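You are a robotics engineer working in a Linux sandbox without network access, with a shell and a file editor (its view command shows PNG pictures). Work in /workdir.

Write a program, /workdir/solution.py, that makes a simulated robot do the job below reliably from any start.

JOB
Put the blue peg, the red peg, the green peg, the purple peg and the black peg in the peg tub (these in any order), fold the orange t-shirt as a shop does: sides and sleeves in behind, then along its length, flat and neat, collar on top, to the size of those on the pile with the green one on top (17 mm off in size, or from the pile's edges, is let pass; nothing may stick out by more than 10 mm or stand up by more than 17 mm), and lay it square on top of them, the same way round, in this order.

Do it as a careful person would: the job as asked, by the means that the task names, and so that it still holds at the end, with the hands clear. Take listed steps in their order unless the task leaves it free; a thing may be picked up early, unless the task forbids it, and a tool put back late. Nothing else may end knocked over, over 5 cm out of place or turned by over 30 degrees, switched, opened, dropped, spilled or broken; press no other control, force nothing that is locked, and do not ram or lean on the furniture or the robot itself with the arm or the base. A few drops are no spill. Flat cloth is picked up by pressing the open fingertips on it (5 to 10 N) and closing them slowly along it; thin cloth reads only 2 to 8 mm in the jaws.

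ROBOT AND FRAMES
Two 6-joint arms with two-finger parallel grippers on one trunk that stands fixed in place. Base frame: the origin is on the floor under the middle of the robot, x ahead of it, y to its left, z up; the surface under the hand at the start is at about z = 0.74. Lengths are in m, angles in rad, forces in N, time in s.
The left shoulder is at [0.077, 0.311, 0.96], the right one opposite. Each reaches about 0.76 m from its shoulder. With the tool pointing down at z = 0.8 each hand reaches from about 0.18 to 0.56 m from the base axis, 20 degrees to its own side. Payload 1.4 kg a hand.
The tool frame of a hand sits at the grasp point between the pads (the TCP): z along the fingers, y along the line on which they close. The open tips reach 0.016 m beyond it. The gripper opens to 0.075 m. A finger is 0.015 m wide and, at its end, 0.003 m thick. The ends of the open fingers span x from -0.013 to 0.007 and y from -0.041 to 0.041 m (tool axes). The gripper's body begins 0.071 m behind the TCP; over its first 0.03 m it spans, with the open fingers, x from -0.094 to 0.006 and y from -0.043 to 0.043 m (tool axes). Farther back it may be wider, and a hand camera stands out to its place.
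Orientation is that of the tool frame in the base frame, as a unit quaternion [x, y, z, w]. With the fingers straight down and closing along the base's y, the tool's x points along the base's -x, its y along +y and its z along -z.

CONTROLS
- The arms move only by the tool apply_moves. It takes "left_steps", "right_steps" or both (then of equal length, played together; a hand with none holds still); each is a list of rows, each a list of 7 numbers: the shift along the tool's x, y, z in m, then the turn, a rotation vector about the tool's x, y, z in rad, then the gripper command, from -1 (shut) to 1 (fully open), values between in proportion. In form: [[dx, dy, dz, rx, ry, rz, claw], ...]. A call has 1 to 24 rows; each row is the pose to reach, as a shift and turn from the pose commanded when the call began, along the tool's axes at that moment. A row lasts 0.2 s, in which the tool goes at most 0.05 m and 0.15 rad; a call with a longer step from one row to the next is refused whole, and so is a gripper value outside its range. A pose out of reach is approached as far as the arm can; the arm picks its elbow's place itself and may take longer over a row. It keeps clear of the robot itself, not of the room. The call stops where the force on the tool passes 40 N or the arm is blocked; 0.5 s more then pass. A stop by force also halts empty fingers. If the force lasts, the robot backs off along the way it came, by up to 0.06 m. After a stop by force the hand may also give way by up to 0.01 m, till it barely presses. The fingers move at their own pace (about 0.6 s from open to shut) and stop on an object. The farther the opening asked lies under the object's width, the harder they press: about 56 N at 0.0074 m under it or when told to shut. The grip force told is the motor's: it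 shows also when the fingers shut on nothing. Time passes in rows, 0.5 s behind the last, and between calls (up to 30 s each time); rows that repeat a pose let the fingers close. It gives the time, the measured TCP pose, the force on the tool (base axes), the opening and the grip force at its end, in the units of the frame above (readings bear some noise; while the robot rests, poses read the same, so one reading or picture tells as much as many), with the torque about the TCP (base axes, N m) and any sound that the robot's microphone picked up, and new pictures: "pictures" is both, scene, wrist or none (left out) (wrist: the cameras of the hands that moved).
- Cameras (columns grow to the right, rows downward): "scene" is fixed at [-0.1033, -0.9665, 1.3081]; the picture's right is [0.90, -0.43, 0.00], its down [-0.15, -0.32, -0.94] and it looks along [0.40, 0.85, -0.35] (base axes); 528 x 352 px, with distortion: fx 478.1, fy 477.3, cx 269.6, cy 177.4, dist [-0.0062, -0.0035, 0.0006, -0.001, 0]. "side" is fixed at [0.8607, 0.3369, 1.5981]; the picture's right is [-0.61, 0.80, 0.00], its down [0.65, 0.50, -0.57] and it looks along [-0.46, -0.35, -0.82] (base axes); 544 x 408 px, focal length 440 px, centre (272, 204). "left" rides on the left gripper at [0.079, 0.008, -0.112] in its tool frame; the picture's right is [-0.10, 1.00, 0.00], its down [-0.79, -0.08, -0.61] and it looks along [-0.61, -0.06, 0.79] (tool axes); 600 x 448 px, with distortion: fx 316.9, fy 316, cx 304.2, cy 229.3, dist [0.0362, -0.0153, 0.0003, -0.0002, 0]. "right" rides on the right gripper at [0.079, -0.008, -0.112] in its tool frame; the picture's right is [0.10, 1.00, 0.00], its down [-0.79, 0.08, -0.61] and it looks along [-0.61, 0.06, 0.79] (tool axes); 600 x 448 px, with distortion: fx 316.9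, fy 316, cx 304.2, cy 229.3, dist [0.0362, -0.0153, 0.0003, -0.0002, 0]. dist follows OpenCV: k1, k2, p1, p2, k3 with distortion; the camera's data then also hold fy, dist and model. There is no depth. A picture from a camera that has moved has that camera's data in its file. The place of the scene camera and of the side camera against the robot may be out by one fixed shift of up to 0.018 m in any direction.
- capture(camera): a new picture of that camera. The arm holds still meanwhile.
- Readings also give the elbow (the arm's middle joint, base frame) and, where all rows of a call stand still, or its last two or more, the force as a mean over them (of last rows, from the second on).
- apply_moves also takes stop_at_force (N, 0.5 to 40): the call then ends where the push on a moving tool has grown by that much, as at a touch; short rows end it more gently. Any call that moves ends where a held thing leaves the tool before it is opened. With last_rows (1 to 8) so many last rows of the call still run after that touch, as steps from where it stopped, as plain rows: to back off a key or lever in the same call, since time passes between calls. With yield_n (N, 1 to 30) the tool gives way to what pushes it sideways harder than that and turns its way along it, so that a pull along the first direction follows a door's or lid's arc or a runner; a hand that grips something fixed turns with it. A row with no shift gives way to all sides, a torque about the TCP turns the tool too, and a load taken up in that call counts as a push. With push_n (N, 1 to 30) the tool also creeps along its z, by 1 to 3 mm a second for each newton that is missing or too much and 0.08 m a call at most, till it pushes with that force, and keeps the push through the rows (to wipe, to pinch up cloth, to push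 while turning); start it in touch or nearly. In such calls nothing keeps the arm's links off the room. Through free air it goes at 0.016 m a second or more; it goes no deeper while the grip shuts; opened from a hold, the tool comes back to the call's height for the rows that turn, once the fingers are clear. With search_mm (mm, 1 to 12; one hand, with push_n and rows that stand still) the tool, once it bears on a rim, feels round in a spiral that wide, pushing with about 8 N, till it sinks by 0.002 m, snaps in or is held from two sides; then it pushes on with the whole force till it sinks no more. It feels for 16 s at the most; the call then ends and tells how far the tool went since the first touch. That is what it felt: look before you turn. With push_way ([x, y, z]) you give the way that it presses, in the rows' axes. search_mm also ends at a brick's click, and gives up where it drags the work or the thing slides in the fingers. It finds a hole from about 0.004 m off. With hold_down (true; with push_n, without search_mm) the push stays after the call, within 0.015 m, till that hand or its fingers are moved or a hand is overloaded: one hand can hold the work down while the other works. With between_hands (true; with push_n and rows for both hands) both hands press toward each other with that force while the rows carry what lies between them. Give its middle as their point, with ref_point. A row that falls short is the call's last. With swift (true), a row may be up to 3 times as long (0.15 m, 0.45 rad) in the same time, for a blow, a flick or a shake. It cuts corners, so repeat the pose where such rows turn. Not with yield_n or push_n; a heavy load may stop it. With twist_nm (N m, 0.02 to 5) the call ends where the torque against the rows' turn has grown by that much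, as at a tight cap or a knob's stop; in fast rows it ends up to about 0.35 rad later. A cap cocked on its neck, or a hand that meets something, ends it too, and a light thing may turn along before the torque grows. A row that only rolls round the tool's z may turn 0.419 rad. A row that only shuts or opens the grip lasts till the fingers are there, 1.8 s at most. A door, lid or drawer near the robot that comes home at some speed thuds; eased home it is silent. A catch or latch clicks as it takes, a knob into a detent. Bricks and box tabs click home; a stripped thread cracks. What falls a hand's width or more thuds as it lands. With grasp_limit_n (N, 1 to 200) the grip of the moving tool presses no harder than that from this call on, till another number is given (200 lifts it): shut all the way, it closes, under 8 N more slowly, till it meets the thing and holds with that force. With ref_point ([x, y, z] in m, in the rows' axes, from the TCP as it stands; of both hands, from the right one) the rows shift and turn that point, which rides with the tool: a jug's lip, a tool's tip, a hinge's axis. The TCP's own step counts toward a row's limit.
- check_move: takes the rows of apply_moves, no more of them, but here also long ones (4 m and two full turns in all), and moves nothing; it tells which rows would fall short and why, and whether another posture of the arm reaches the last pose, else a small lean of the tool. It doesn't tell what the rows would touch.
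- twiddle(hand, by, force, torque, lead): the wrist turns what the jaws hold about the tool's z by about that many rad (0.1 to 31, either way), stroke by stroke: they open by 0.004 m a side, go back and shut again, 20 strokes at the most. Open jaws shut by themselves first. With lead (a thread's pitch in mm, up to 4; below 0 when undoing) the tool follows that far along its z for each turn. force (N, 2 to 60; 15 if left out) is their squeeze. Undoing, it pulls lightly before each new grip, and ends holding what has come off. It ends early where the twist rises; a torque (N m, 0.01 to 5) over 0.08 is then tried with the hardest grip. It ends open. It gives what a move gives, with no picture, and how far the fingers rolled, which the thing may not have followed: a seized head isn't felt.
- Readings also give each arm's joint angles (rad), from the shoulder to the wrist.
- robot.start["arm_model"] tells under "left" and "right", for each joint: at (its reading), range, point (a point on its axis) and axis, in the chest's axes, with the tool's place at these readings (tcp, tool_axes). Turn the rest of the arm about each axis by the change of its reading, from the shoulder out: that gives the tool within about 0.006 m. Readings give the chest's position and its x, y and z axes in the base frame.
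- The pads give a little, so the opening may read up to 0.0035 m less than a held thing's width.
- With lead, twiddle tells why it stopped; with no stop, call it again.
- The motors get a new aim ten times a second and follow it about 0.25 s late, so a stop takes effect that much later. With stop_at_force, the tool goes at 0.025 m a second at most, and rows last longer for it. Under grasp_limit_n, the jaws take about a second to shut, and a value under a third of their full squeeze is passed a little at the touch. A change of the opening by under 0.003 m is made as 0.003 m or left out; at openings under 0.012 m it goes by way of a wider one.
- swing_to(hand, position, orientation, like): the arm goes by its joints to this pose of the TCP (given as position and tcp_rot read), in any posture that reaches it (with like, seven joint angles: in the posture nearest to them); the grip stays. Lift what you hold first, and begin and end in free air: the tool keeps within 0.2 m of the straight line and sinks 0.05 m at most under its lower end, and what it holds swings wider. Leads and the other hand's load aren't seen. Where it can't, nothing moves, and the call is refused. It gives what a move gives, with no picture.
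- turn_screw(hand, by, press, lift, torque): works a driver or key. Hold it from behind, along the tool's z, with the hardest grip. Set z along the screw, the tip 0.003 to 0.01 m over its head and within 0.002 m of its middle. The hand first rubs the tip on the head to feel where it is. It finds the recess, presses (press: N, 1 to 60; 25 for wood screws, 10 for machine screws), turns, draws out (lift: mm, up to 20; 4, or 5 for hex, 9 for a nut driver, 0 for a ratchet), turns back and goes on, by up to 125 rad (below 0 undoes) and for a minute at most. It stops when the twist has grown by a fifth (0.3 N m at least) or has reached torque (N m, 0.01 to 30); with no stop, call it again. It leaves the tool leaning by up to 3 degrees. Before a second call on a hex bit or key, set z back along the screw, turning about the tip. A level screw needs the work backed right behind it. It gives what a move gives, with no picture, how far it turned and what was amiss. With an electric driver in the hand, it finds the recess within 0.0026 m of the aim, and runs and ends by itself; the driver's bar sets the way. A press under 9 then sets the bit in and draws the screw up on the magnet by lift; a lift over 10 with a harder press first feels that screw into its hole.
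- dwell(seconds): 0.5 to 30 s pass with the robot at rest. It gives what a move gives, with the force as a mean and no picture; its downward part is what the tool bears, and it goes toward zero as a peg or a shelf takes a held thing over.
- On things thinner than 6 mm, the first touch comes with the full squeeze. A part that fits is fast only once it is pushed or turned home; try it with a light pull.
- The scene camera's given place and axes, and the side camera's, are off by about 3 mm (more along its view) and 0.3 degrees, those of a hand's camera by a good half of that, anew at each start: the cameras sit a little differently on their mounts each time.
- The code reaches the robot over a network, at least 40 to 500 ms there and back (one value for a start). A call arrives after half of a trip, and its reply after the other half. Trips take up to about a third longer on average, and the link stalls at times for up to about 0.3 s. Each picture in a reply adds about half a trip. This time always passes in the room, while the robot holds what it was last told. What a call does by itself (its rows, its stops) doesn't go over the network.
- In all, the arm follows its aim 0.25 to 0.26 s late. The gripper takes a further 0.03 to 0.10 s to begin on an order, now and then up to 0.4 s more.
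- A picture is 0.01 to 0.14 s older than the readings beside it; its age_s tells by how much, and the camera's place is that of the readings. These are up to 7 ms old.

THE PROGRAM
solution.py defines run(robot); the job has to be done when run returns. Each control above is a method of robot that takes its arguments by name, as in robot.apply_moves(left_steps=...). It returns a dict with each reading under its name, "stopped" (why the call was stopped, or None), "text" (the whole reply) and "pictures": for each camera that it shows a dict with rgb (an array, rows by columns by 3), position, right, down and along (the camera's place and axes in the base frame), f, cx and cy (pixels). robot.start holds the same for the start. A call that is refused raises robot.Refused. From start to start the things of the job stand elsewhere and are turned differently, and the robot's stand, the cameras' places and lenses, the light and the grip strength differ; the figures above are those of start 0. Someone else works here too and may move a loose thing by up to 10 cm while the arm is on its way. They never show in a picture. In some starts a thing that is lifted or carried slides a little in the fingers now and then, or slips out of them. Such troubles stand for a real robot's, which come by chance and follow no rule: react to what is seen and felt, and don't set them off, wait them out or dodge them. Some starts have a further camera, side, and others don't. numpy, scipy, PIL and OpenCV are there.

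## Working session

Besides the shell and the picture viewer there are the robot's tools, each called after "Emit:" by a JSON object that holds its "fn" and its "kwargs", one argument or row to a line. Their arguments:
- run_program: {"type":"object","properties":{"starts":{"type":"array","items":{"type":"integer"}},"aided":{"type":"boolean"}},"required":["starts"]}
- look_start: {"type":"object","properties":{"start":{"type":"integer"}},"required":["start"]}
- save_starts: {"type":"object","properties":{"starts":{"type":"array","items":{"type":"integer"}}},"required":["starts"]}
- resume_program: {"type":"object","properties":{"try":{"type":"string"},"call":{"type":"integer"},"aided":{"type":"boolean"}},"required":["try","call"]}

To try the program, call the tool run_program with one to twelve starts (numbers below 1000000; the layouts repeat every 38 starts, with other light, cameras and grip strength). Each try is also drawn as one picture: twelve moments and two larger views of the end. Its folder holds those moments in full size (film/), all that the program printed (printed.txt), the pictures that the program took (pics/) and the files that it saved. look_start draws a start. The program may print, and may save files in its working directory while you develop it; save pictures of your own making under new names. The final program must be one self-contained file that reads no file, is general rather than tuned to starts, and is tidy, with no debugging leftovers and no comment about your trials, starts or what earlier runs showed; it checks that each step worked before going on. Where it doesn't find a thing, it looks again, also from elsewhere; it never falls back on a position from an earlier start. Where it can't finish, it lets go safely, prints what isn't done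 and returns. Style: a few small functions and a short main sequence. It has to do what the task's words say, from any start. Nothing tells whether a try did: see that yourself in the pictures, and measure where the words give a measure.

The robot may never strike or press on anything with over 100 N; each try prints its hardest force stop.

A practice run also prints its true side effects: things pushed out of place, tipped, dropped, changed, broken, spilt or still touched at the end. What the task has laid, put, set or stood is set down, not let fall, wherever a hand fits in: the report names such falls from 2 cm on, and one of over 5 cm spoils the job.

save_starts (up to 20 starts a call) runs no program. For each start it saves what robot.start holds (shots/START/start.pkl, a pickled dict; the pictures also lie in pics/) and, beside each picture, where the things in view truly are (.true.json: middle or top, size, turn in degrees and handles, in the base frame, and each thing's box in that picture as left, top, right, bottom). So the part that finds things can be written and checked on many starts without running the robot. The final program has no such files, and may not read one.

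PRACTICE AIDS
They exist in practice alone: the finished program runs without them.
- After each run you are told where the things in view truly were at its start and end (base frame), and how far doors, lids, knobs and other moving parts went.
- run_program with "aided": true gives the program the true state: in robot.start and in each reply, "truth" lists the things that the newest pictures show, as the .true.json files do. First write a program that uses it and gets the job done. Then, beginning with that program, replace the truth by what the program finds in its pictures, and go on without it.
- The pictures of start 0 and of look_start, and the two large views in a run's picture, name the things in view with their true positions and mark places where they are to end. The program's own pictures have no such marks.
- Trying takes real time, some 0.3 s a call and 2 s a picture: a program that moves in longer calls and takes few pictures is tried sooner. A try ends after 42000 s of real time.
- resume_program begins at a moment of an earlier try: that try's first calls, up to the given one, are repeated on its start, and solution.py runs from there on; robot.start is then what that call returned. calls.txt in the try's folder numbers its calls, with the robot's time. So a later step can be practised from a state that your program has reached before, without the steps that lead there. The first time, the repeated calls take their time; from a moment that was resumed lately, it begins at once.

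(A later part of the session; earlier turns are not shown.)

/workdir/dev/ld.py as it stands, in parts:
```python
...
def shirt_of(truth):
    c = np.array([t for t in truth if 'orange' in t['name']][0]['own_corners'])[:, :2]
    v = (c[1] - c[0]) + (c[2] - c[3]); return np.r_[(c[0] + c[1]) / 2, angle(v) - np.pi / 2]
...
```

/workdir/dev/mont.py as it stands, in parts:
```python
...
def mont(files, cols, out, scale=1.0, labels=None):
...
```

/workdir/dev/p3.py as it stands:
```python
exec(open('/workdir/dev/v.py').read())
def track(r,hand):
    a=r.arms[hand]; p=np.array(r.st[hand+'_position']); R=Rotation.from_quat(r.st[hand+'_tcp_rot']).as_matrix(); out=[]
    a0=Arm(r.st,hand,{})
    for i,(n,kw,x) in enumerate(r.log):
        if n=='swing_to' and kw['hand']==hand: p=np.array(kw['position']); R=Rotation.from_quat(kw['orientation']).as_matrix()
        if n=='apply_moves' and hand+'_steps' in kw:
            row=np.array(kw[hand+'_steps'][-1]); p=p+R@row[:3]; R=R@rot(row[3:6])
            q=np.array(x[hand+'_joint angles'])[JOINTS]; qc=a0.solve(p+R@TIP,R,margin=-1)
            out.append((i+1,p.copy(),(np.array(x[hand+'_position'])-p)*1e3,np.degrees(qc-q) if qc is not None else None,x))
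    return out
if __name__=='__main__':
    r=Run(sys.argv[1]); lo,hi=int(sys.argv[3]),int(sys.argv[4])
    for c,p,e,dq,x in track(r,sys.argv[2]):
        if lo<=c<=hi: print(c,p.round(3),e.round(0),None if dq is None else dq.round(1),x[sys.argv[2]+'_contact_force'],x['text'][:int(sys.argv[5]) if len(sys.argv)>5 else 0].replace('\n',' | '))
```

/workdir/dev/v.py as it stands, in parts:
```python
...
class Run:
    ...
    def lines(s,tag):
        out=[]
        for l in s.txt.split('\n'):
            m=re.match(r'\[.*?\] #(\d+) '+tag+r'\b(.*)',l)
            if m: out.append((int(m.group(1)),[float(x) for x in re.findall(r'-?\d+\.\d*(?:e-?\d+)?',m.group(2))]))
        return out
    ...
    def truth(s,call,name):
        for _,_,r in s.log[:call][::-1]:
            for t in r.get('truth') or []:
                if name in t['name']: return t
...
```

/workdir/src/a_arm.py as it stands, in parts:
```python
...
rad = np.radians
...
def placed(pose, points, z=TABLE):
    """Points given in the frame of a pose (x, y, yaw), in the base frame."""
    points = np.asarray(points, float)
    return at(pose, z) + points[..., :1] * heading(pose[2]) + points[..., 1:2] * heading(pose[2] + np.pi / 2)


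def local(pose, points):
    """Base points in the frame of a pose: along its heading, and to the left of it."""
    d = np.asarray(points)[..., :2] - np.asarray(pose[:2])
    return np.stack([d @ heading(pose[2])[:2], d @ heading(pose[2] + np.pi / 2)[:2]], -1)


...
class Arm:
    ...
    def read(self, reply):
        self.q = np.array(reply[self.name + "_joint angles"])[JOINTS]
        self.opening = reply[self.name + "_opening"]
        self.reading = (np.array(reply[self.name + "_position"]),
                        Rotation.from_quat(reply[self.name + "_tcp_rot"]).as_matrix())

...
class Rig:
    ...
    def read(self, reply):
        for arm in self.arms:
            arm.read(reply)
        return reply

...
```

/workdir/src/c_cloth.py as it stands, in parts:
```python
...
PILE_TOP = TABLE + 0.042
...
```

View /workdir/dev/a.png

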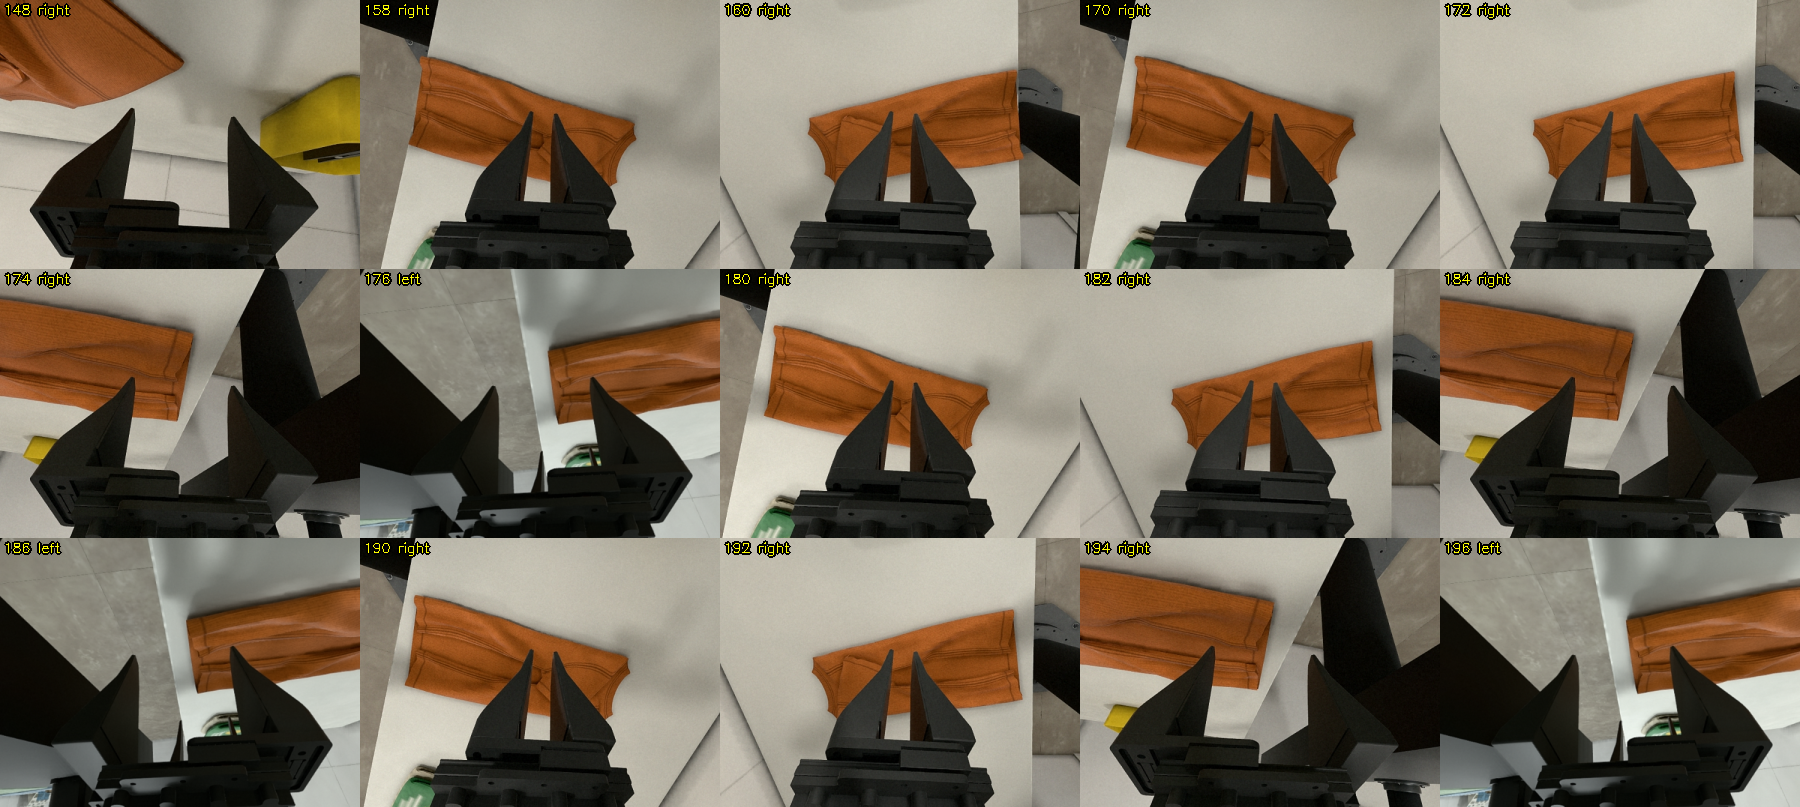

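```bash
cd /workdir; cat > dev/p5.py <<'E'
exec(open('/workdir/dev/v.py').read())
A=[]
for d in sorted(glob.glob('/workdir/runs/01[679]*')):
    r=Run(d.split('/')[-1])
    try: fr=np.array(r.lines('found right')[0][1]); fl=np.array(r.lines('found left')[0][1]); c,g=r.lines('grip left')[0]; gr=r.lines('grip right')[0][1]
    except IndexError: continue
    true=shirt_of(r.st['truth']) if any('orange' in t['name'] for t in r.st['truth']) else None
    sh=np.array([v for k,v in r.lines('shirt') if k<c][-1][:3]); p=placed(sh,g[:2])
    pred=(placed(fl[:3],local(fr[:3],p))-p)[:2]
    s=''
    try:
        c2,g2=r.lines('grip left')[-1]; pk=np.array([v for k,v in r.lines('packet') if k<c2][-1][:3]); p2=placed(pk,g2[:2]); pred2=(placed(fl[:3],local(fr[:3],p2))-p2)[:2]
        c3,g3=r.lines('probe left')[-1]; pl=np.array([v for k,v in r.lines('pile') if k<c3][-1][:3]); p3=placed(pl,(-0.09,0.07)); pred3=(placed(fl[:3],local(fr[:3],p3))-p3)[:2]
        A.append(np.r_[g[2:4],pred,g2[2:4],pred2,g3[:2],pred3]*1e3); s=A[-1][4:].round()
    except IndexError: pass
    print(r.name.ljust(8),'L-R',((fl[:3]-fr[:3])*[1e3,1e3,57.3]).round(1),'err',fr[3].round(2),fl[3].round(2),'hem off',(np.array(g[2:4])*1e3).round(),'pred',(pred*1e3).round(),s, 'R-true',None if true is None else ((fr[:3]-true)*[1e3,1e3,57.3]).round(1))
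A=np.array(A)
for k in (0,4,8): print('raw',A[:,k:k+2].mean(0).round(1),A[:,k:k+2].std(0).round(1),'resid',(A[:,k:k+2]-A[:,k+2:k+4]).mean(0).round(1),(A[:,k:k+2]-A[:,k+2:k+4]).std(0).round(1))
E
python3 dev/p5.py | cut -c1-200
```

```text
016_38   L-R [ 7.  -2.6  0.4] err 0.61 0.49 hem off [  7. -10.] pred [ 6. -3.]  R-true [-5.  -0.4 -0.7]
016_39   L-R [ 2.2 -4.9 -0.2] err 0.57 0.47 hem off [  7. -15.] pred [ 2. -5.]  R-true [-3.4 -0.9  0.4]
016_48   L-R [ 0.6 -3.9  0.2] err 0.71 0.38 hem off [  0. -18.] pred [ 0. -4.]  R-true [-2.3  1.  -0.3]
016_49   L-R [ 8.  -5.6  0.7] err 0.6 0.37 hem off [ -0. -12.] pred [ 5. -6.]  R-true [-3.6  1.5 -0.7]
016_55   L-R [ 9.2 -5.9  0.6] err 0.6 0.45 hem off [  4. -12.] pred [ 7. -5.]  R-true [-3.9  1.1 -0.6]
016_62   L-R [13.5 -4.1  1.5] err 0.55 0.78 hem off [ 9. -8.] pred [ 9. -6.]  R-true [-2.4  0.1 -0.8]
016_63   L-R [ 4.5 -3.2 -0.4] err 0.59 0.41 hem off [ 11. -12.] pred [ 5. -3.]  R-true [-4.9 -0.6  0.3]
016_65   L-R [ 2.8 -2.7  0.4] err 0.5 0.29 hem off [ 6. -9.] pred [ 2. -2.]  R-true [-2.8 -0.7 -0.5]
016_71   L-R [ 2.3 -4.2 -0.3] err 0.51 0.46 hem off [  2. -12.] pred [ 3. -4.]  R-true [-6.1  1.8 -0.4]
016_72   L-R [ 0.8 -1.6  0.2] err 0.36 0.32 hem off [  5. -12.] pred [ 1. -2.]  R-true [-0.6  1.7 -0.6]
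016_73   L-R [-1.  -1.3 -0.6] err 0.5 0.33 hem off [ -1. -13.] pred [ 0. -1.]  R-true [-1.1  1.7  0.1]
017_100  L-R [10.2 -5.   1. ] err 0.45 0.46 hem off [ 10. -14.] pred [ 7. -6.] [ -6. -12.   5.  -3.  11. -13.   9.  -6.] R-true [-4.6  1.4 -0.7]
017_101  L-R [ 2.4 -2.9 -0.5] err 0.7 0.78 hem off [  8. -21.] pred [ 3. -3.] [ -2.  -5.   5.  -5.   7. -12.   3.  -3.] R-true [-0.6 -0.8  0.6]
017_103  L-R [ 1.4 -0.5  0.3] err 0.41 0.27 hem off [-0. -7.] pred [ 1. -0.] [-12.  -5.   0.   1.   2.  -3.   1.   0.] R-true [-0.1 -1.4 -0.5]
017_109  L-R [-1.2 -3.4 -0.2] err 0.7 0.61 hem off [  2. -12.] pred [-0. -3.] [-8. -0. -0. -4. -2. -8. -1. -3.] R-true [-0.7  1.  -0.2]
017_110  L-R [ 1.2 -2.7  0.9] err 0.65 0.71 hem off [ 10. -11.] pred [ 1. -4.] [-13.   8.  -1.  -0.   2.  -9.   2.  -3.] R-true [ 2.9  1.2 -0.6]
017_111  L-R [ 2.   2.3 -0.5] err 0.54 0.32 hem off [ 4. -8.] pred [3. 2.] [-10.  -8.   4.   1.   4.  -8.   2.   2.] R-true [-1.7 -1.7  0.2]
017_76   L-R [ 4.1 -4.8  0.5] err 0.58 0.42 hem off [  1. -16.] pred [ 3. -5.]  R-true [-2.4  1.6 -0.7]
017_77   L-R [ 3.3 -5.4  0.3] err 0.79 0.62 hem off [ 10. -14.] pred [ 3. -5.] [ -7. -16.   2.  -4.   9. -11.   3.  -5.] R-true [-3.1  0.   0.3]
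017_86   L-R [ 0.1 -4.7  0.2] err 0.65 0.42 hem off [  3. -14.] pred [-0. -5.] [-11. -18.  -1.  -4.   2. -12.  -0.  -5.] R-true [-1.4  1.  -0.4]
017_87   L-R [ 7.5 -1.8  0.5] err 0.6 0.33 hem off [ 1. -5.] pred [ 6. -2.] [-14.  -3.   5.  -0.   2.  -7.   6.  -2.] R-true [-3.3 -0.3 -0.7]
017_93   L-R [ 7.5 -7.5  0.3] err 0.57 0.45 hem off [  0. -16.] pred [ 6. -7.] [ -7. -10.   5.  -6.   5. -11.   6.  -7.] R-true [-4.3  1.1 -0.6]
017_97   L-R [-5.7 -2.3  0.2] err 0.86 0.47 hem off [ -2. -14.] pred [-6. -2.] [-20.  -2.  -6.  -1.  -1. -14.  -6.  -2.] R-true [ 0.8  0.9 -0.4]
019_116  L-R [-1.   1.4 -0.8] err 0.6 0.46 hem off [  4. -12.] pred [-1.  2.] [ -7.  -7.   1.  -0.   4. -12.  -2.   2.] R-true [-1.4 -1.1 -0.2]
019_117  L-R [ 4.   1.9 -0.8] err 0.79 0.31 hem off [ 12. -14.] pred [4. 3.] [ -5.   0.   7.  -0.  11. -13.   4.   2.] R-true [-1.  -3.1  0.4]
019_118  L-R [ 1.3 -1.9 -0.5] err 0.63 0.43 hem off [  9. -11.] pred [ 2. -2.] [-10.  -9.   4.  -4.   5. -12.   2.  -2.] R-true [-0.9 -0.1  0.1]
019_119  L-R [ 7.5 -7.   1.2] err 0.93 0.41 hem off [ 16. -22.] pred [ 6. -7.]  R-true [-2.   1.7 -0.6]
019_123  L-R [17.6 -6.8  0.8] err 0.68 0.51 hem off [ 10. -16.] pred [15. -8.] [  2.  -8.  12.  -5.  14. -13.  16.  -8.] R-true [-4.8  0.9 -0.5]
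019_126  L-R [ 6.8 -8.5  1.3] err 0.51 0.41 hem off [  7. -19.] pred [ 6. -7.] [ -6. -15.   1.  -3.  13. -15.   6.  -6.] R-true [-3.1  2.6 -0.8]
019_127  L-R [11.3 -9.3  1.6] err 0.5 0.3 hem off [ 11. -16.] pred [ 8. -8.] [ -0. -12.   4.  -3.  12. -13.  10.  -7.] R-true [-1.1  3.1 -0.9]
019_130  L-R [ 0.3 -3.3  0.4] err 0.67 0.62 hem off [  1. -16.] pred [-0. -3.] [ -8. -16.  -2.  -2.  -2. -11.  -0.  -3.] R-true [-0.  -1.3  0.1]
019_136  L-R [-3.9  2.1 -0.9] err 0.57 0.44 hem off [  2. -10.] pred [-3.  1.] [-13. -16.  -0.  -2.  -1.  -9.  -4.   0.] R-true [-2.2  1.8 -0.4]
019_137  L-R [ 4.9 -5.   0.5] err 0.6 0.4 hem off [  4. -13.] pred [ 3. -5.] [-12.  -4.   2.  -3.   5. -11.   4.  -5.] R-true [-4.8  1.6 -1.1]
019_142  L-R [ 2.  -3.   0.1] err 0.68 0.47 hem off [  2. -12.] pred [ 2. -3.] [-8. -9.  1. -3. -1. -8.  2. -3.] R-true [-5.1 -1.1 -0.7]
019_144  L-R [ 8.8 -2.1  0. ] err 0.52 0.52 hem off [  6. -11.] pred [ 9. -2.]  R-true [-3.1 -0.7 -0.3]
raw [  5.1 -13. ] [4.3 3.7] resid [  2.3 -10. ] [4.  3.3]
raw [-8.5 -7.9] [4.8 6.4] resid [-10.8  -5.4] [3.2 5.9]
raw [  4.9 -10.7] [5.  2.7] resid [ 1.9 -7.7] [3.  3.1]
```

```bash
cd /workdir; sed -n '/saved strip/,/LAID/p' runs/019_start117/dev.txt | cut -c1-190; python3 dev/p3.py 019_start117 right 196 224
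```

```text
[352.0|4287] saved strip call 187
[352.0|4287] #187 slide [0. 0. 0.] edge 0.2415 room 0.0982 0.0982 far 0.0003 0.0003
[362.4|4310] #191 shirt [ 0.2544 -0.1985 -0.0456] [ 0.0006 -0.0001 -0.0031] top 0.767
[362.4|4310] #191 strip [0.0871 0.0863 0.0828 0.0777 0.0768] [0.0909 0.0902 0.09   0.0921 0.0956] length [-0.0007  0.4536]
[365.8|4319] #193 grip right [ 0.0071 -0.0665] offset [0.0096 0.0033 0.    ]
[369.9|4329] #195 grip left [0.0033 0.0679] offset [ 0.0121 -0.0138  0.    ]
[374.9|4487] #199 touch err [-9.   0.1  5.5] tilt 25 Fz 37.2 open 0.0338 grip 0.0
[374.9|4492] #200 touch err [ 1.9 -3.9  9.6] tilt 26 Fz 12.7 open 0.0338 grip 0.3
[376.2|4527] STOPPED 202 stopped in row 2 (right hand): the force on the tool passed its limit at 50 N (the reading
[377.9|4573] #204 shut err [-0.4 -0.   0.5] tilt 26 Fz 6.4 open 0.0325 grip 0.0
[377.9|4578] #205 shut err [ 0.8  0.4 -0. ] tilt 27 Fz 2.4 open 0.0238 grip 0.1
[380.8|4638] #207 RETRY the shirt could not be pinched
[396.6|4678] #213 shirt [ 0.2369 -0.2015 -0.0394] [-0.0169 -0.0031  0.0031] top 0.765
[396.6|4678] #213 strip [0.0854 0.0852 0.0831 0.0786 0.0799] [0.0873 0.0908 0.0925 0.0943 0.0946] length [-0.004   0.4575]
[400.2|4687] #215 grip right [ 0.0075 -0.065 ] offset [0.0109 0.0042 0.    ]
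[404.5|4696] SHORT 216  row 17 (row 17: the arm would meet the robot's body; short by 0.005 m and 0.0 rad)
[405.4|4699] #218 grip left [-0.0021  0.0646] offset [ 0.0186 -0.0152  0.    ]
[409.5|4772] STOPPED 221 stopped in row 5 (right hand): the force on the tool passed its limit at 43 N (the reading
[411.1|4819] #223 touch err [0.9 0.3 0.8] tilt 32 Fz 6.5 open 0.0346 grip 0.0
[411.1|4823] #224 touch err [ 0.3 -0.7  0.6] tilt 26 Fz 2.7 open 0.0346 grip 0.2
[414.3|4968] #226 shut err [ 6.1  7.2 10.2] tilt 33 Fz 23.6 open 0.0035 grip 56.2
[414.3|4974] #227 shut err [-3.6 -7.  10.5] tilt 26 Fz 8.7 open 0.0032 grip 56.0
[416.5|5043] #229 carried True err [0.3 1.8 1.4] tilt 29 Fz -1.2 open 0.0034 grip 56.0
[416.5|5049] #230 carried True err [-2.  -2.5 -5.2] tilt 28 Fz -3.0 open 0.003 grip 56.6
[420.2|5178] #232 carried True err [-1.8  0.7 -1.6] tilt 30 Fz -3.5 open 0.0034 grip 55.9
[420.2|5188] #233 carried True err [ 0.7 -2.1  4. ] tilt 32 Fz -2.3 open 0.003 grip 56.1
[424.5|5359] #235 carried True err [ 1.3  2.9 -0.6] tilt 26 Fz -0.2 open 0.0032 grip 56.2
[424.5|5364] #236 carried True err [4.5 0.2 0.9] tilt 40 Fz -0.3 open 0.003 grip 56.1
[424.5|5376] #238 base [ 0.0014 -0.0045] 0.1203 top 0.882
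[427.6|5444] #239 carried True err [0.3 3.5 2.3] tilt 28 Fz 0.2 open 0.0032 grip 56.0
[427.6|5448] #240 carried True err [ 0.9 -1.9  2.4] tilt 46 Fz 0.8 open 0.003 grip 55.9
[438.3|5567] #247 packet [ 0.4317 -0.2217  0.0662] [0.2299 0.2007] fit [0.2129 0.1867] 0.0021 TRUE [0.412, -0.22]  top 0.775
[439.5|5570] #249 packet [ 0.4284 -0.2245  0.0756] [0.2298 0.2022] fit [0.2132 0.1861] 0.0024 TRUE [0.412, -0.22]  top 0.775
[439.5|5570] saved packet call 249
[452.7|5618] #255 touch err [-4.9 -1.3 -5.4] tilt 1 Fz 8.0 open 0.075 grip 0.1
[462.0|6029] #257 dragged [0.0005 0.0123 0.0038] err [ -0.7 -12.3  -3.7] tilt 2 Fz 6.7 open 0.0749 grip 0.1
[465.2|6082] #260 packet [ 0.3428 -0.0229  3.1527] [0.2347 0.1955] fit [0.2144 0.1814] 0.0007 TRUE [0.357, -0.017]  top 0.774
[476.4|6114] #267 pile [ 0.4907 -0.5308  0.5875] TRUE [0.483, -0.525] -59.0
[484.7|6137] #272 touch err [-1.   0.7 -5.5] tilt 0 Fz 12.9 open 0.0747 grip 0.0
[491.8|6175] #274 dragged [-0.004   0.0095 -0.0005] err [ 4.  -9.6  0.5] tilt 2 Fz 8.2 open 0.0746 grip 0.1
[507.9|6219] #281 pile [ 0.3912 -0.2329  0.0509] TRUE [0.392, -0.234] -89.0
[512.6|6231] #283 probe left [ 0.0108 -0.0131]
[519.8|6250] #286 probe right [0.0056 0.005 ]
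[519.8|6250] saved near call 286
[527.4|6270] #289 packet [ 0.3436 -0.0256  3.156 ] [0.2335 0.1905] fit [0.2137 0.1802] 0.0009 TRUE [0.357, -0.017]  top 0.774
[529.9|6279] #291 grip right [-0.1131  0.0677] offset [-0.0042  0.0137  0.    ]
[534.8|6293] #293 grip left [-0.1165 -0.0692] offset [-0.0052  0.0005  0.    ]
[538.7|6410] #296 touch err [0.2 2.2 8.5] tilt 25 Fz 10.7 open 0.0419 grip 0.1
[538.7|6415] #297 touch err [ 1.5 -1.4  7.1] tilt 26 Fz 8.9 open 0.0419 grip 0.4
[541.3|6549] #299 shut err [13.7  3.5 11.4] tilt 26 Fz 8.1 open 0.0066 grip 31.9
[541.3|6559] #300 shut err [16.3 -4.1  9.3] tilt 27 Fz 7.0 open 0.0064 grip 35.0
[543.1|6652] #302 carried True err [10.8  5.2 -0.4] tilt 30 Fz 1.3 open 0.0062 grip 31.1
[543.1|6657] #303 carried True err [11.6 -2.1 -0.8] tilt 30 Fz 0.8 open 0.0062 grip 34.1
[547.1|6806] #305 carried True err [ 2.   2.7 -0.4] tilt 31 Fz -3.2 open 0.0062 grip 30.6
[547.1|6810] #306 carried True err [ 2.2 -2.1 -3.8] tilt 31 Fz -2.3 open 0.0062 grip 33.7
[547.1|6815] #307 far 0.04
[552.8|6986] #308 carried True err [-0.4  4.2 -0.8] tilt 32 Fz 2.0 open 0.0062 grip 29.5
[552.8|6994] #309 carried True err [ 0.2 -1.4  0.8] tilt 53 Fz -1.6 open 0.0061 grip 33.0
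[557.7|7272] #311 carried True err [4.6 2.  3. ] tilt 33 Fz 0.3 open 0.0062 grip 30.4
[557.7|7288] #312 carried True err [11.8 -3.5 -0.2] tilt 35 Fz 2.2 open 0.0062 grip 33.8
[560.8|7544] #316 down err [ 3.5 -1.4  0.3] tilt 34 Fz 0.7 open 0.0062 grip 33.7
[560.8|7544] #316 down err [ 0.8 -0.1  0.8] tilt 33 Fz 0.6 open 0.0062 grip 30.3
[574.0|7670] #321 packet [ 0.3707 -0.2227  0.1425] [0.2272 0.2119] fit [0.2167 0.1913] 0.0022 TRUE [0.366, -0.228]  top 0.809
[574.0|7670] #321 LAID [-0.0199  0.0113] 5.2493 [0.2272 0.2119]
196 [ 0.269 -0.272  0.773] [-1. -2.  3.] [ 0.6  0.9  0.6 -2.2  0.2  1. ] [0.1, -1.5, 2.4] 
197 [ 0.289 -0.27   0.784] [-12.  -2.  -6.] [ 0.6 -0.6 -0.8 -1.   0.2  0.6] [-0.1, -0.9, -1.9] 
199 [ 0.254 -0.273  0.738] [14.  2. 18.] [ 0.4  4.9  1.9 -4.8  0.9  0.6] [-5.9, -4.2, 37.2] 
202 [ 0.277 -0.274  0.741] [-2.  3. 20.] [ 0.2  8.2 -3.3 -1.2  1.2 -0.3] [-2.0, -0.9, 9.8] 
207 [ 0.249 -0.27   0.808] [-4. -1. -5.] [ 0.3 -0.7 -1.   1.   0.2  0.9] [0.1, -0.6, -2.5] 
209 [ 0.44  -0.143  0.988] [-1. -1.  5.] [ 0.5  1.4 -1.3  1.3  1.   1.9] [-5.8, -0.5, -2.6] 
210 [ 0.465 -0.132  0.989] [-0. -2.  6.] [ 0.6  1.4 -1.2  1.4  1.   2.5] [-6.8, -1.9, -2.2] 
212 [ 0.437 -0.282  1.004] [ -3.   1. -11.] [ 0.5 -2.1  1.  -1.4  1.5 -2.6] [5.8, 1.5, 1.9] 
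214 [ 0.243 -0.294  0.809] [-5. -2.  3.] [-0.2  0.6  0.7 -2.7 -1.  -0.7] [0.7, 1.2, 2.0] 
219 [ 0.253 -0.272  0.772] [ 2. -3.  3.] [ 0.6  0.6  0.8 -1.7 -0.5  1.1] [0.1, -1.9, 3.2] 
220 [ 0.272 -0.272  0.782] [-12.  -3.  -6.] [ 0.7 -0.8 -0.7 -1.2 -0.3  0.9] [-0.1, -1.8, -1.4] 
221 [ 0.238 -0.273  0.737] [18.  3. 23.] [ 0.8  6.5  2.  -5.8  2.3  1.1] [-2.4, -2.0, 11.7] 
```

```bash
cd /workdir; python3 - <<'E'
exec(open('/workdir/dev/v.py').read())
r=Run('019_start117')
f=sorted(glob.glob(r.d+'/s*.jpg')); i=[k for k,x in enumerate(f) if 'packet' in x][0]; f=f[i:i+20]; mont(f,5,'/workdir/dev/a.png',0.6,[x.split('/')[-1][:-4] for x in f])
E
```

```text
(no output)
```

View /workdir/dev/a.png

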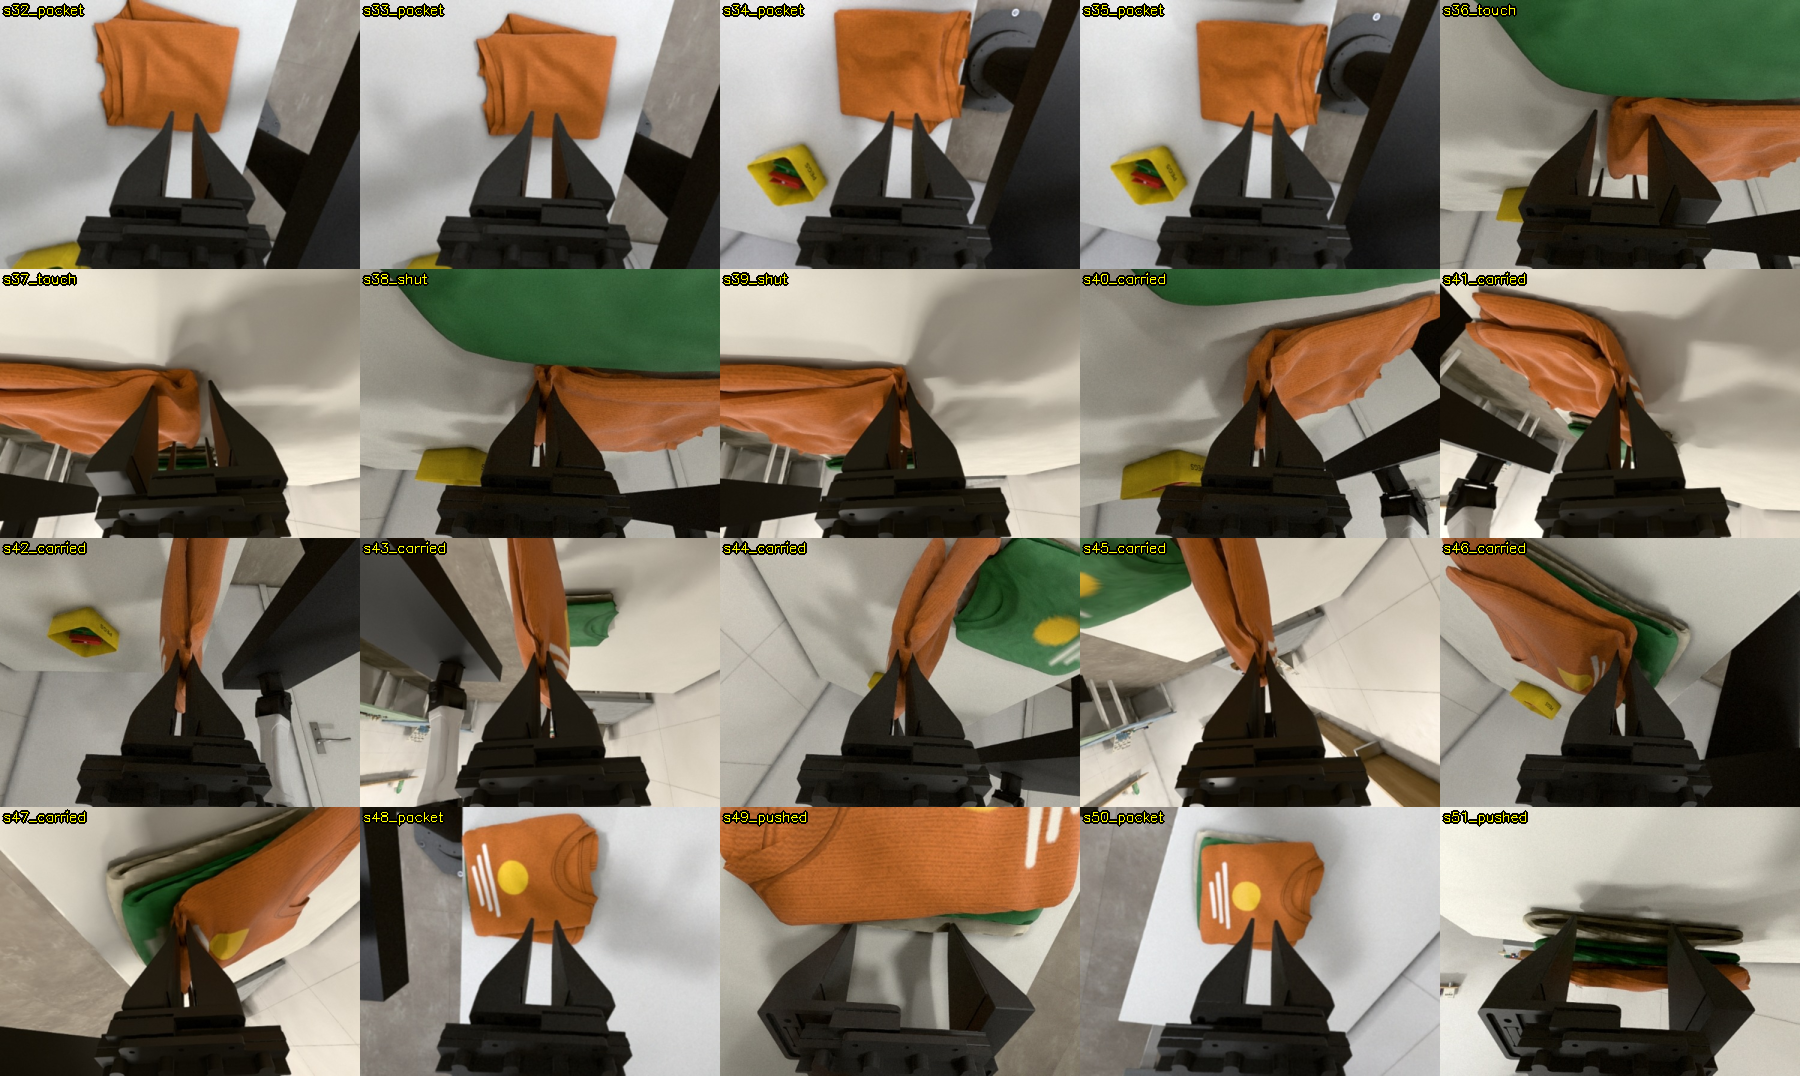

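```bash
cd /workdir; cat > dev/p6.py <<'E'
exec(open('/workdir/dev/v.py').read())
for d in sorted(glob.glob('/workdir/runs/'+sys.argv[1])):
    r=Run(d.split('/')[-1])
    if not r.lines('LAID'): continue
    c,l=r.lines('LAID')[0]; o=r.truth(c,'orange'); g=r.truth(c,'green t'); cr=r.truth(c,'cream')
    pose=np.r_[g['centre'][:2],rad(g['yaw']+90)]
    C=(local(pose,o['corners'])*1e3).round().astype(int)
    print(r.name,'ctr',(local(pose,o['centre'])*1e3).round(),'corners',C.tolist(),'z',[round((k[2]-PILE_TOP)*1e3) for k in o['corners']],'neck',(local(pose,o['neck'])*1e3).round(),'own',(local(pose,o['own_corners'])*1e3).round().astype(int).tolist(),'cream',(local(pose,cr['centre'])*1e3).round(),'seen',(np.array(l[:2])*1e3).round())
print(o,g)
E
python3 dev/p6.py '01[79]*' | cut -c1-280
```

```text
Traceback (most recent call last):
  File "/workdir/dev/p6.py", line 8, in <module>
    print(r.name,'ctr',(local(pose,o['centre'])*1e3).round(),'corners',C.tolist(),'z',[round((k[2]-PILE_TOP)*1e3) for k in o['corners']],'neck',(local(pose,o['neck'])*1e3).round(),'own',(local(pose,o['own_corners'])*1e3).round().astype(int).tolist(),'cream',(local(pose,cr['centre'])*1e3).round(),'seen',(np.array(l[:2])*1e3).round())
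                                                                                                   ^^^^^^^^
NameError: name 'PILE_TOP' is not defined
```

```bash
cd /workdir; sed -i 's/PILE_TOP/0.782/' dev/p6.py; python3 dev/p6.py '01[79]*' | cut -c1-280
```

```text
017_100 ctr [-4.  2.] corners [[-104, -80], [89, -92], [102, 96], [-96, 89]] z [26, 8, 10, 11] neck [105.   6.] own [[105, 30], [84, -59], [41, 32], [49, -52]] cream [1. 4.] seen [0. 9.]
017_101 ctr [9. 3.] corners [[-81, -78], [111, -87], [100, 107], [-97, 80]] z [29, 8, 10, 9] neck [114.  18.] own [[103, 40], [109, -57], [59, 53], [62, -51]] cream [-2. -1.] seen [ 3. -2.]
017_103 ctr [-2.  5.] corners [[-92, -81], [109, -77], [94, 108], [-105, 81]] z [11, 15, 1, 15] neck [109.  22.] own [[95, 37], [99, -41], [48, 60], [32, -35]] cream [-2. -1.] seen [3. 6.]
017_109 ctr [-3. -2.] corners [[-88, -81], [99, -90], [105, 79], [-103, 75]] z [22, 18, 16, 11] neck [91. -5.] own [[63, 16], [71, -76], [39, 48], [43, -59]] cream [-1.  3.] seen [-2. -1.]
017_110 ctr [2. 3.] corners [[-76, -87], [122, -76], [96, 89], [-104, 70]] z [9, 16, 9, 17] neck [110.  10.] own [[70, 36], [117, -21], [54, 53], [39, -42]] cream [-1.  1.] seen [7. 0.]
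017_111 ctr [4. 5.] corners [[106, -78], [95, 108], [-103, 77], [-84, -82]] z [5, 6, 19, 20] neck [107.  19.] own [[98, 34], [99, -44], [56, 52], [50, -45]] cream [-1. -2.] seen [8. 5.]
017_77 ctr [-9. -3.] corners [[95, -96], [111, 70], [-100, 91], [-108, -83]] z [17, 11, 13, 25] neck [107.  -9.] own [[86, 8], [88, -65], [20, 47], [16, -59]] cream [-1.  1.] seen [ 0. -5.]
017_86 ctr [-8. 11.] corners [[-101, -76], [98, -82], [101, 103], [-116, 86]] z [16, 9, 9, 11] neck [105.  14.] own [[75, 58], [90, -58], [39, 50], [55, -47]] cream [0. 1.] seen [-2. 11.]
017_87 ctr [8. 1.] corners [[97, -107], [105, 107], [-95, 81], [-95, -78]] z [12, 15, 13, 26] neck [116. -12.] own [[104, 59], [109, -62], [55, 47], [77, -28]] cream [-2.  2.] seen [12.  4.]
017_93 ctr [5. 2.] corners [[101, -103], [100, 103], [-95, 81], [-88, -79]] z [9, 8, 16, 17] neck [114.  -5.] own [[93, 39], [96, -49], [70, 34], [67, -32]] cream [ 1. -6.] seen [5. 2.]
017_97 ctr [-1. 10.] corners [[-82, -77], [109, -66], [89, 116], [-105, 76]] z [14, 9, 2, 13] neck [105.  39.] own [[90, 57], [105, -55], [51, 69], [50, -36]] cream [-1. -1.] seen [5. 4.]
019_116 ctr [ 4. -3.] corners [[-94, -87], [113, -88], [107, 94], [-96, 77]] z [18, 19, 14, 8] neck [117.  -2.] own [[102, 36], [97, -47], [42, 61], [53, -57]] cream [-1.  2.] seen [8. 0.]
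019_117 ctr [-1. -2.] corners [[-97, -89], [93, -110], [79, 110], [-100, 71]] z [11, -6, -7, 12] neck [102.  28.] own [[115, 32], [104, -70], [23, 65], [39, -50]] cream [2. 7.] seen [-20.  11.]
019_118 ctr [ 5. -6.] corners [[-86, -98], [113, -85], [101, 90], [-96, 75]] z [17, 24, 15, 18] neck [112.   1.] own [[102, 21], [114, -61], [31, 52], [45, -61]] cream [-1.  2.] seen [ 6. -5.]
019_123 ctr [-6. -3.] corners [[-104, -82], [83, -109], [93, 94], [-103, 85]] z [22, 25, 8, 12] neck [103. -16.] own [[97, 49], [89, -71], [45, 40], [35, -67]] cream [2. 9.] seen [-4. -2.]
019_126 ctr [-7.  3.] corners [[-104, -83], [99, -93], [103, 96], [-108, 88]] z [22, 9, 7, 14] neck [109.   7.] own [[83, 44], [80, -30], [38, 49], [43, -56]] cream [1. 6.] seen [-5.  6.]
019_127 ctr [ 3. -2.] corners [[108, -96], [112, 74], [-95, 81], [-92, -82]] z [4, 7, 7, 27] neck [113. -26.] own [[97, 69], [90, -42], [40, 60], [60, -61]] cream [-1. -4.] seen [7. 3.]
019_130 ctr [-1. -2.] corners [[100, -92], [105, 83], [-96, 84], [-104, -78]] z [9, 17, 14, 17] neck [105.  -3.] own [[102, 15], [91, -32], [54, 52], [19, -59]] cream [-1.  3.] seen [-5.  6.]
019_136 ctr [-2. -8.] corners [[102, -109], [121, 78], [-91, 83], [-88, -84]] z [-6, 6, 11, 21] neck [119. -20.] own [[89, 39], [58, -50], [38, 31], [68, -60]] cream [-1.  4.] seen [-2. -3.]
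019_137 ctr [-19.   1.] corners [[-107, -85], [83, -89], [87, 86], [-118, 86]] z [26, 1, 5, 15] neck [93.  5.] own [[72, 15], [75, -38], [34, 54], [7, -57]] cream [2. 6.] seen [-12.   4.]
019_142 ctr [-12.  -8.] corners [[-109, -84], [97, -106], [95, 64], [-106, 80]] z [26, 22, 11, 12] neck [ 99. -27.] own [[80, 46], [97, -63], [34, 59], [12, -62]] cream [1. 7.] seen [-7. -8.]
{'name': 'orange t-shirt', 'centre': [0.377, -0.244, 0.794], 'corners': [[0.292, -0.332, 0.808], [0.499, -0.325, 0.804], [0.473, -0.157, 0.793], [0.272, -0.17, 0.794]], 'top_z': 0.814, 'own_corners': [[0.461, -0.177, 0.789], [0.493, -0.283, 0.787], [0.413, -0.171, 0.796], [0.409,
```

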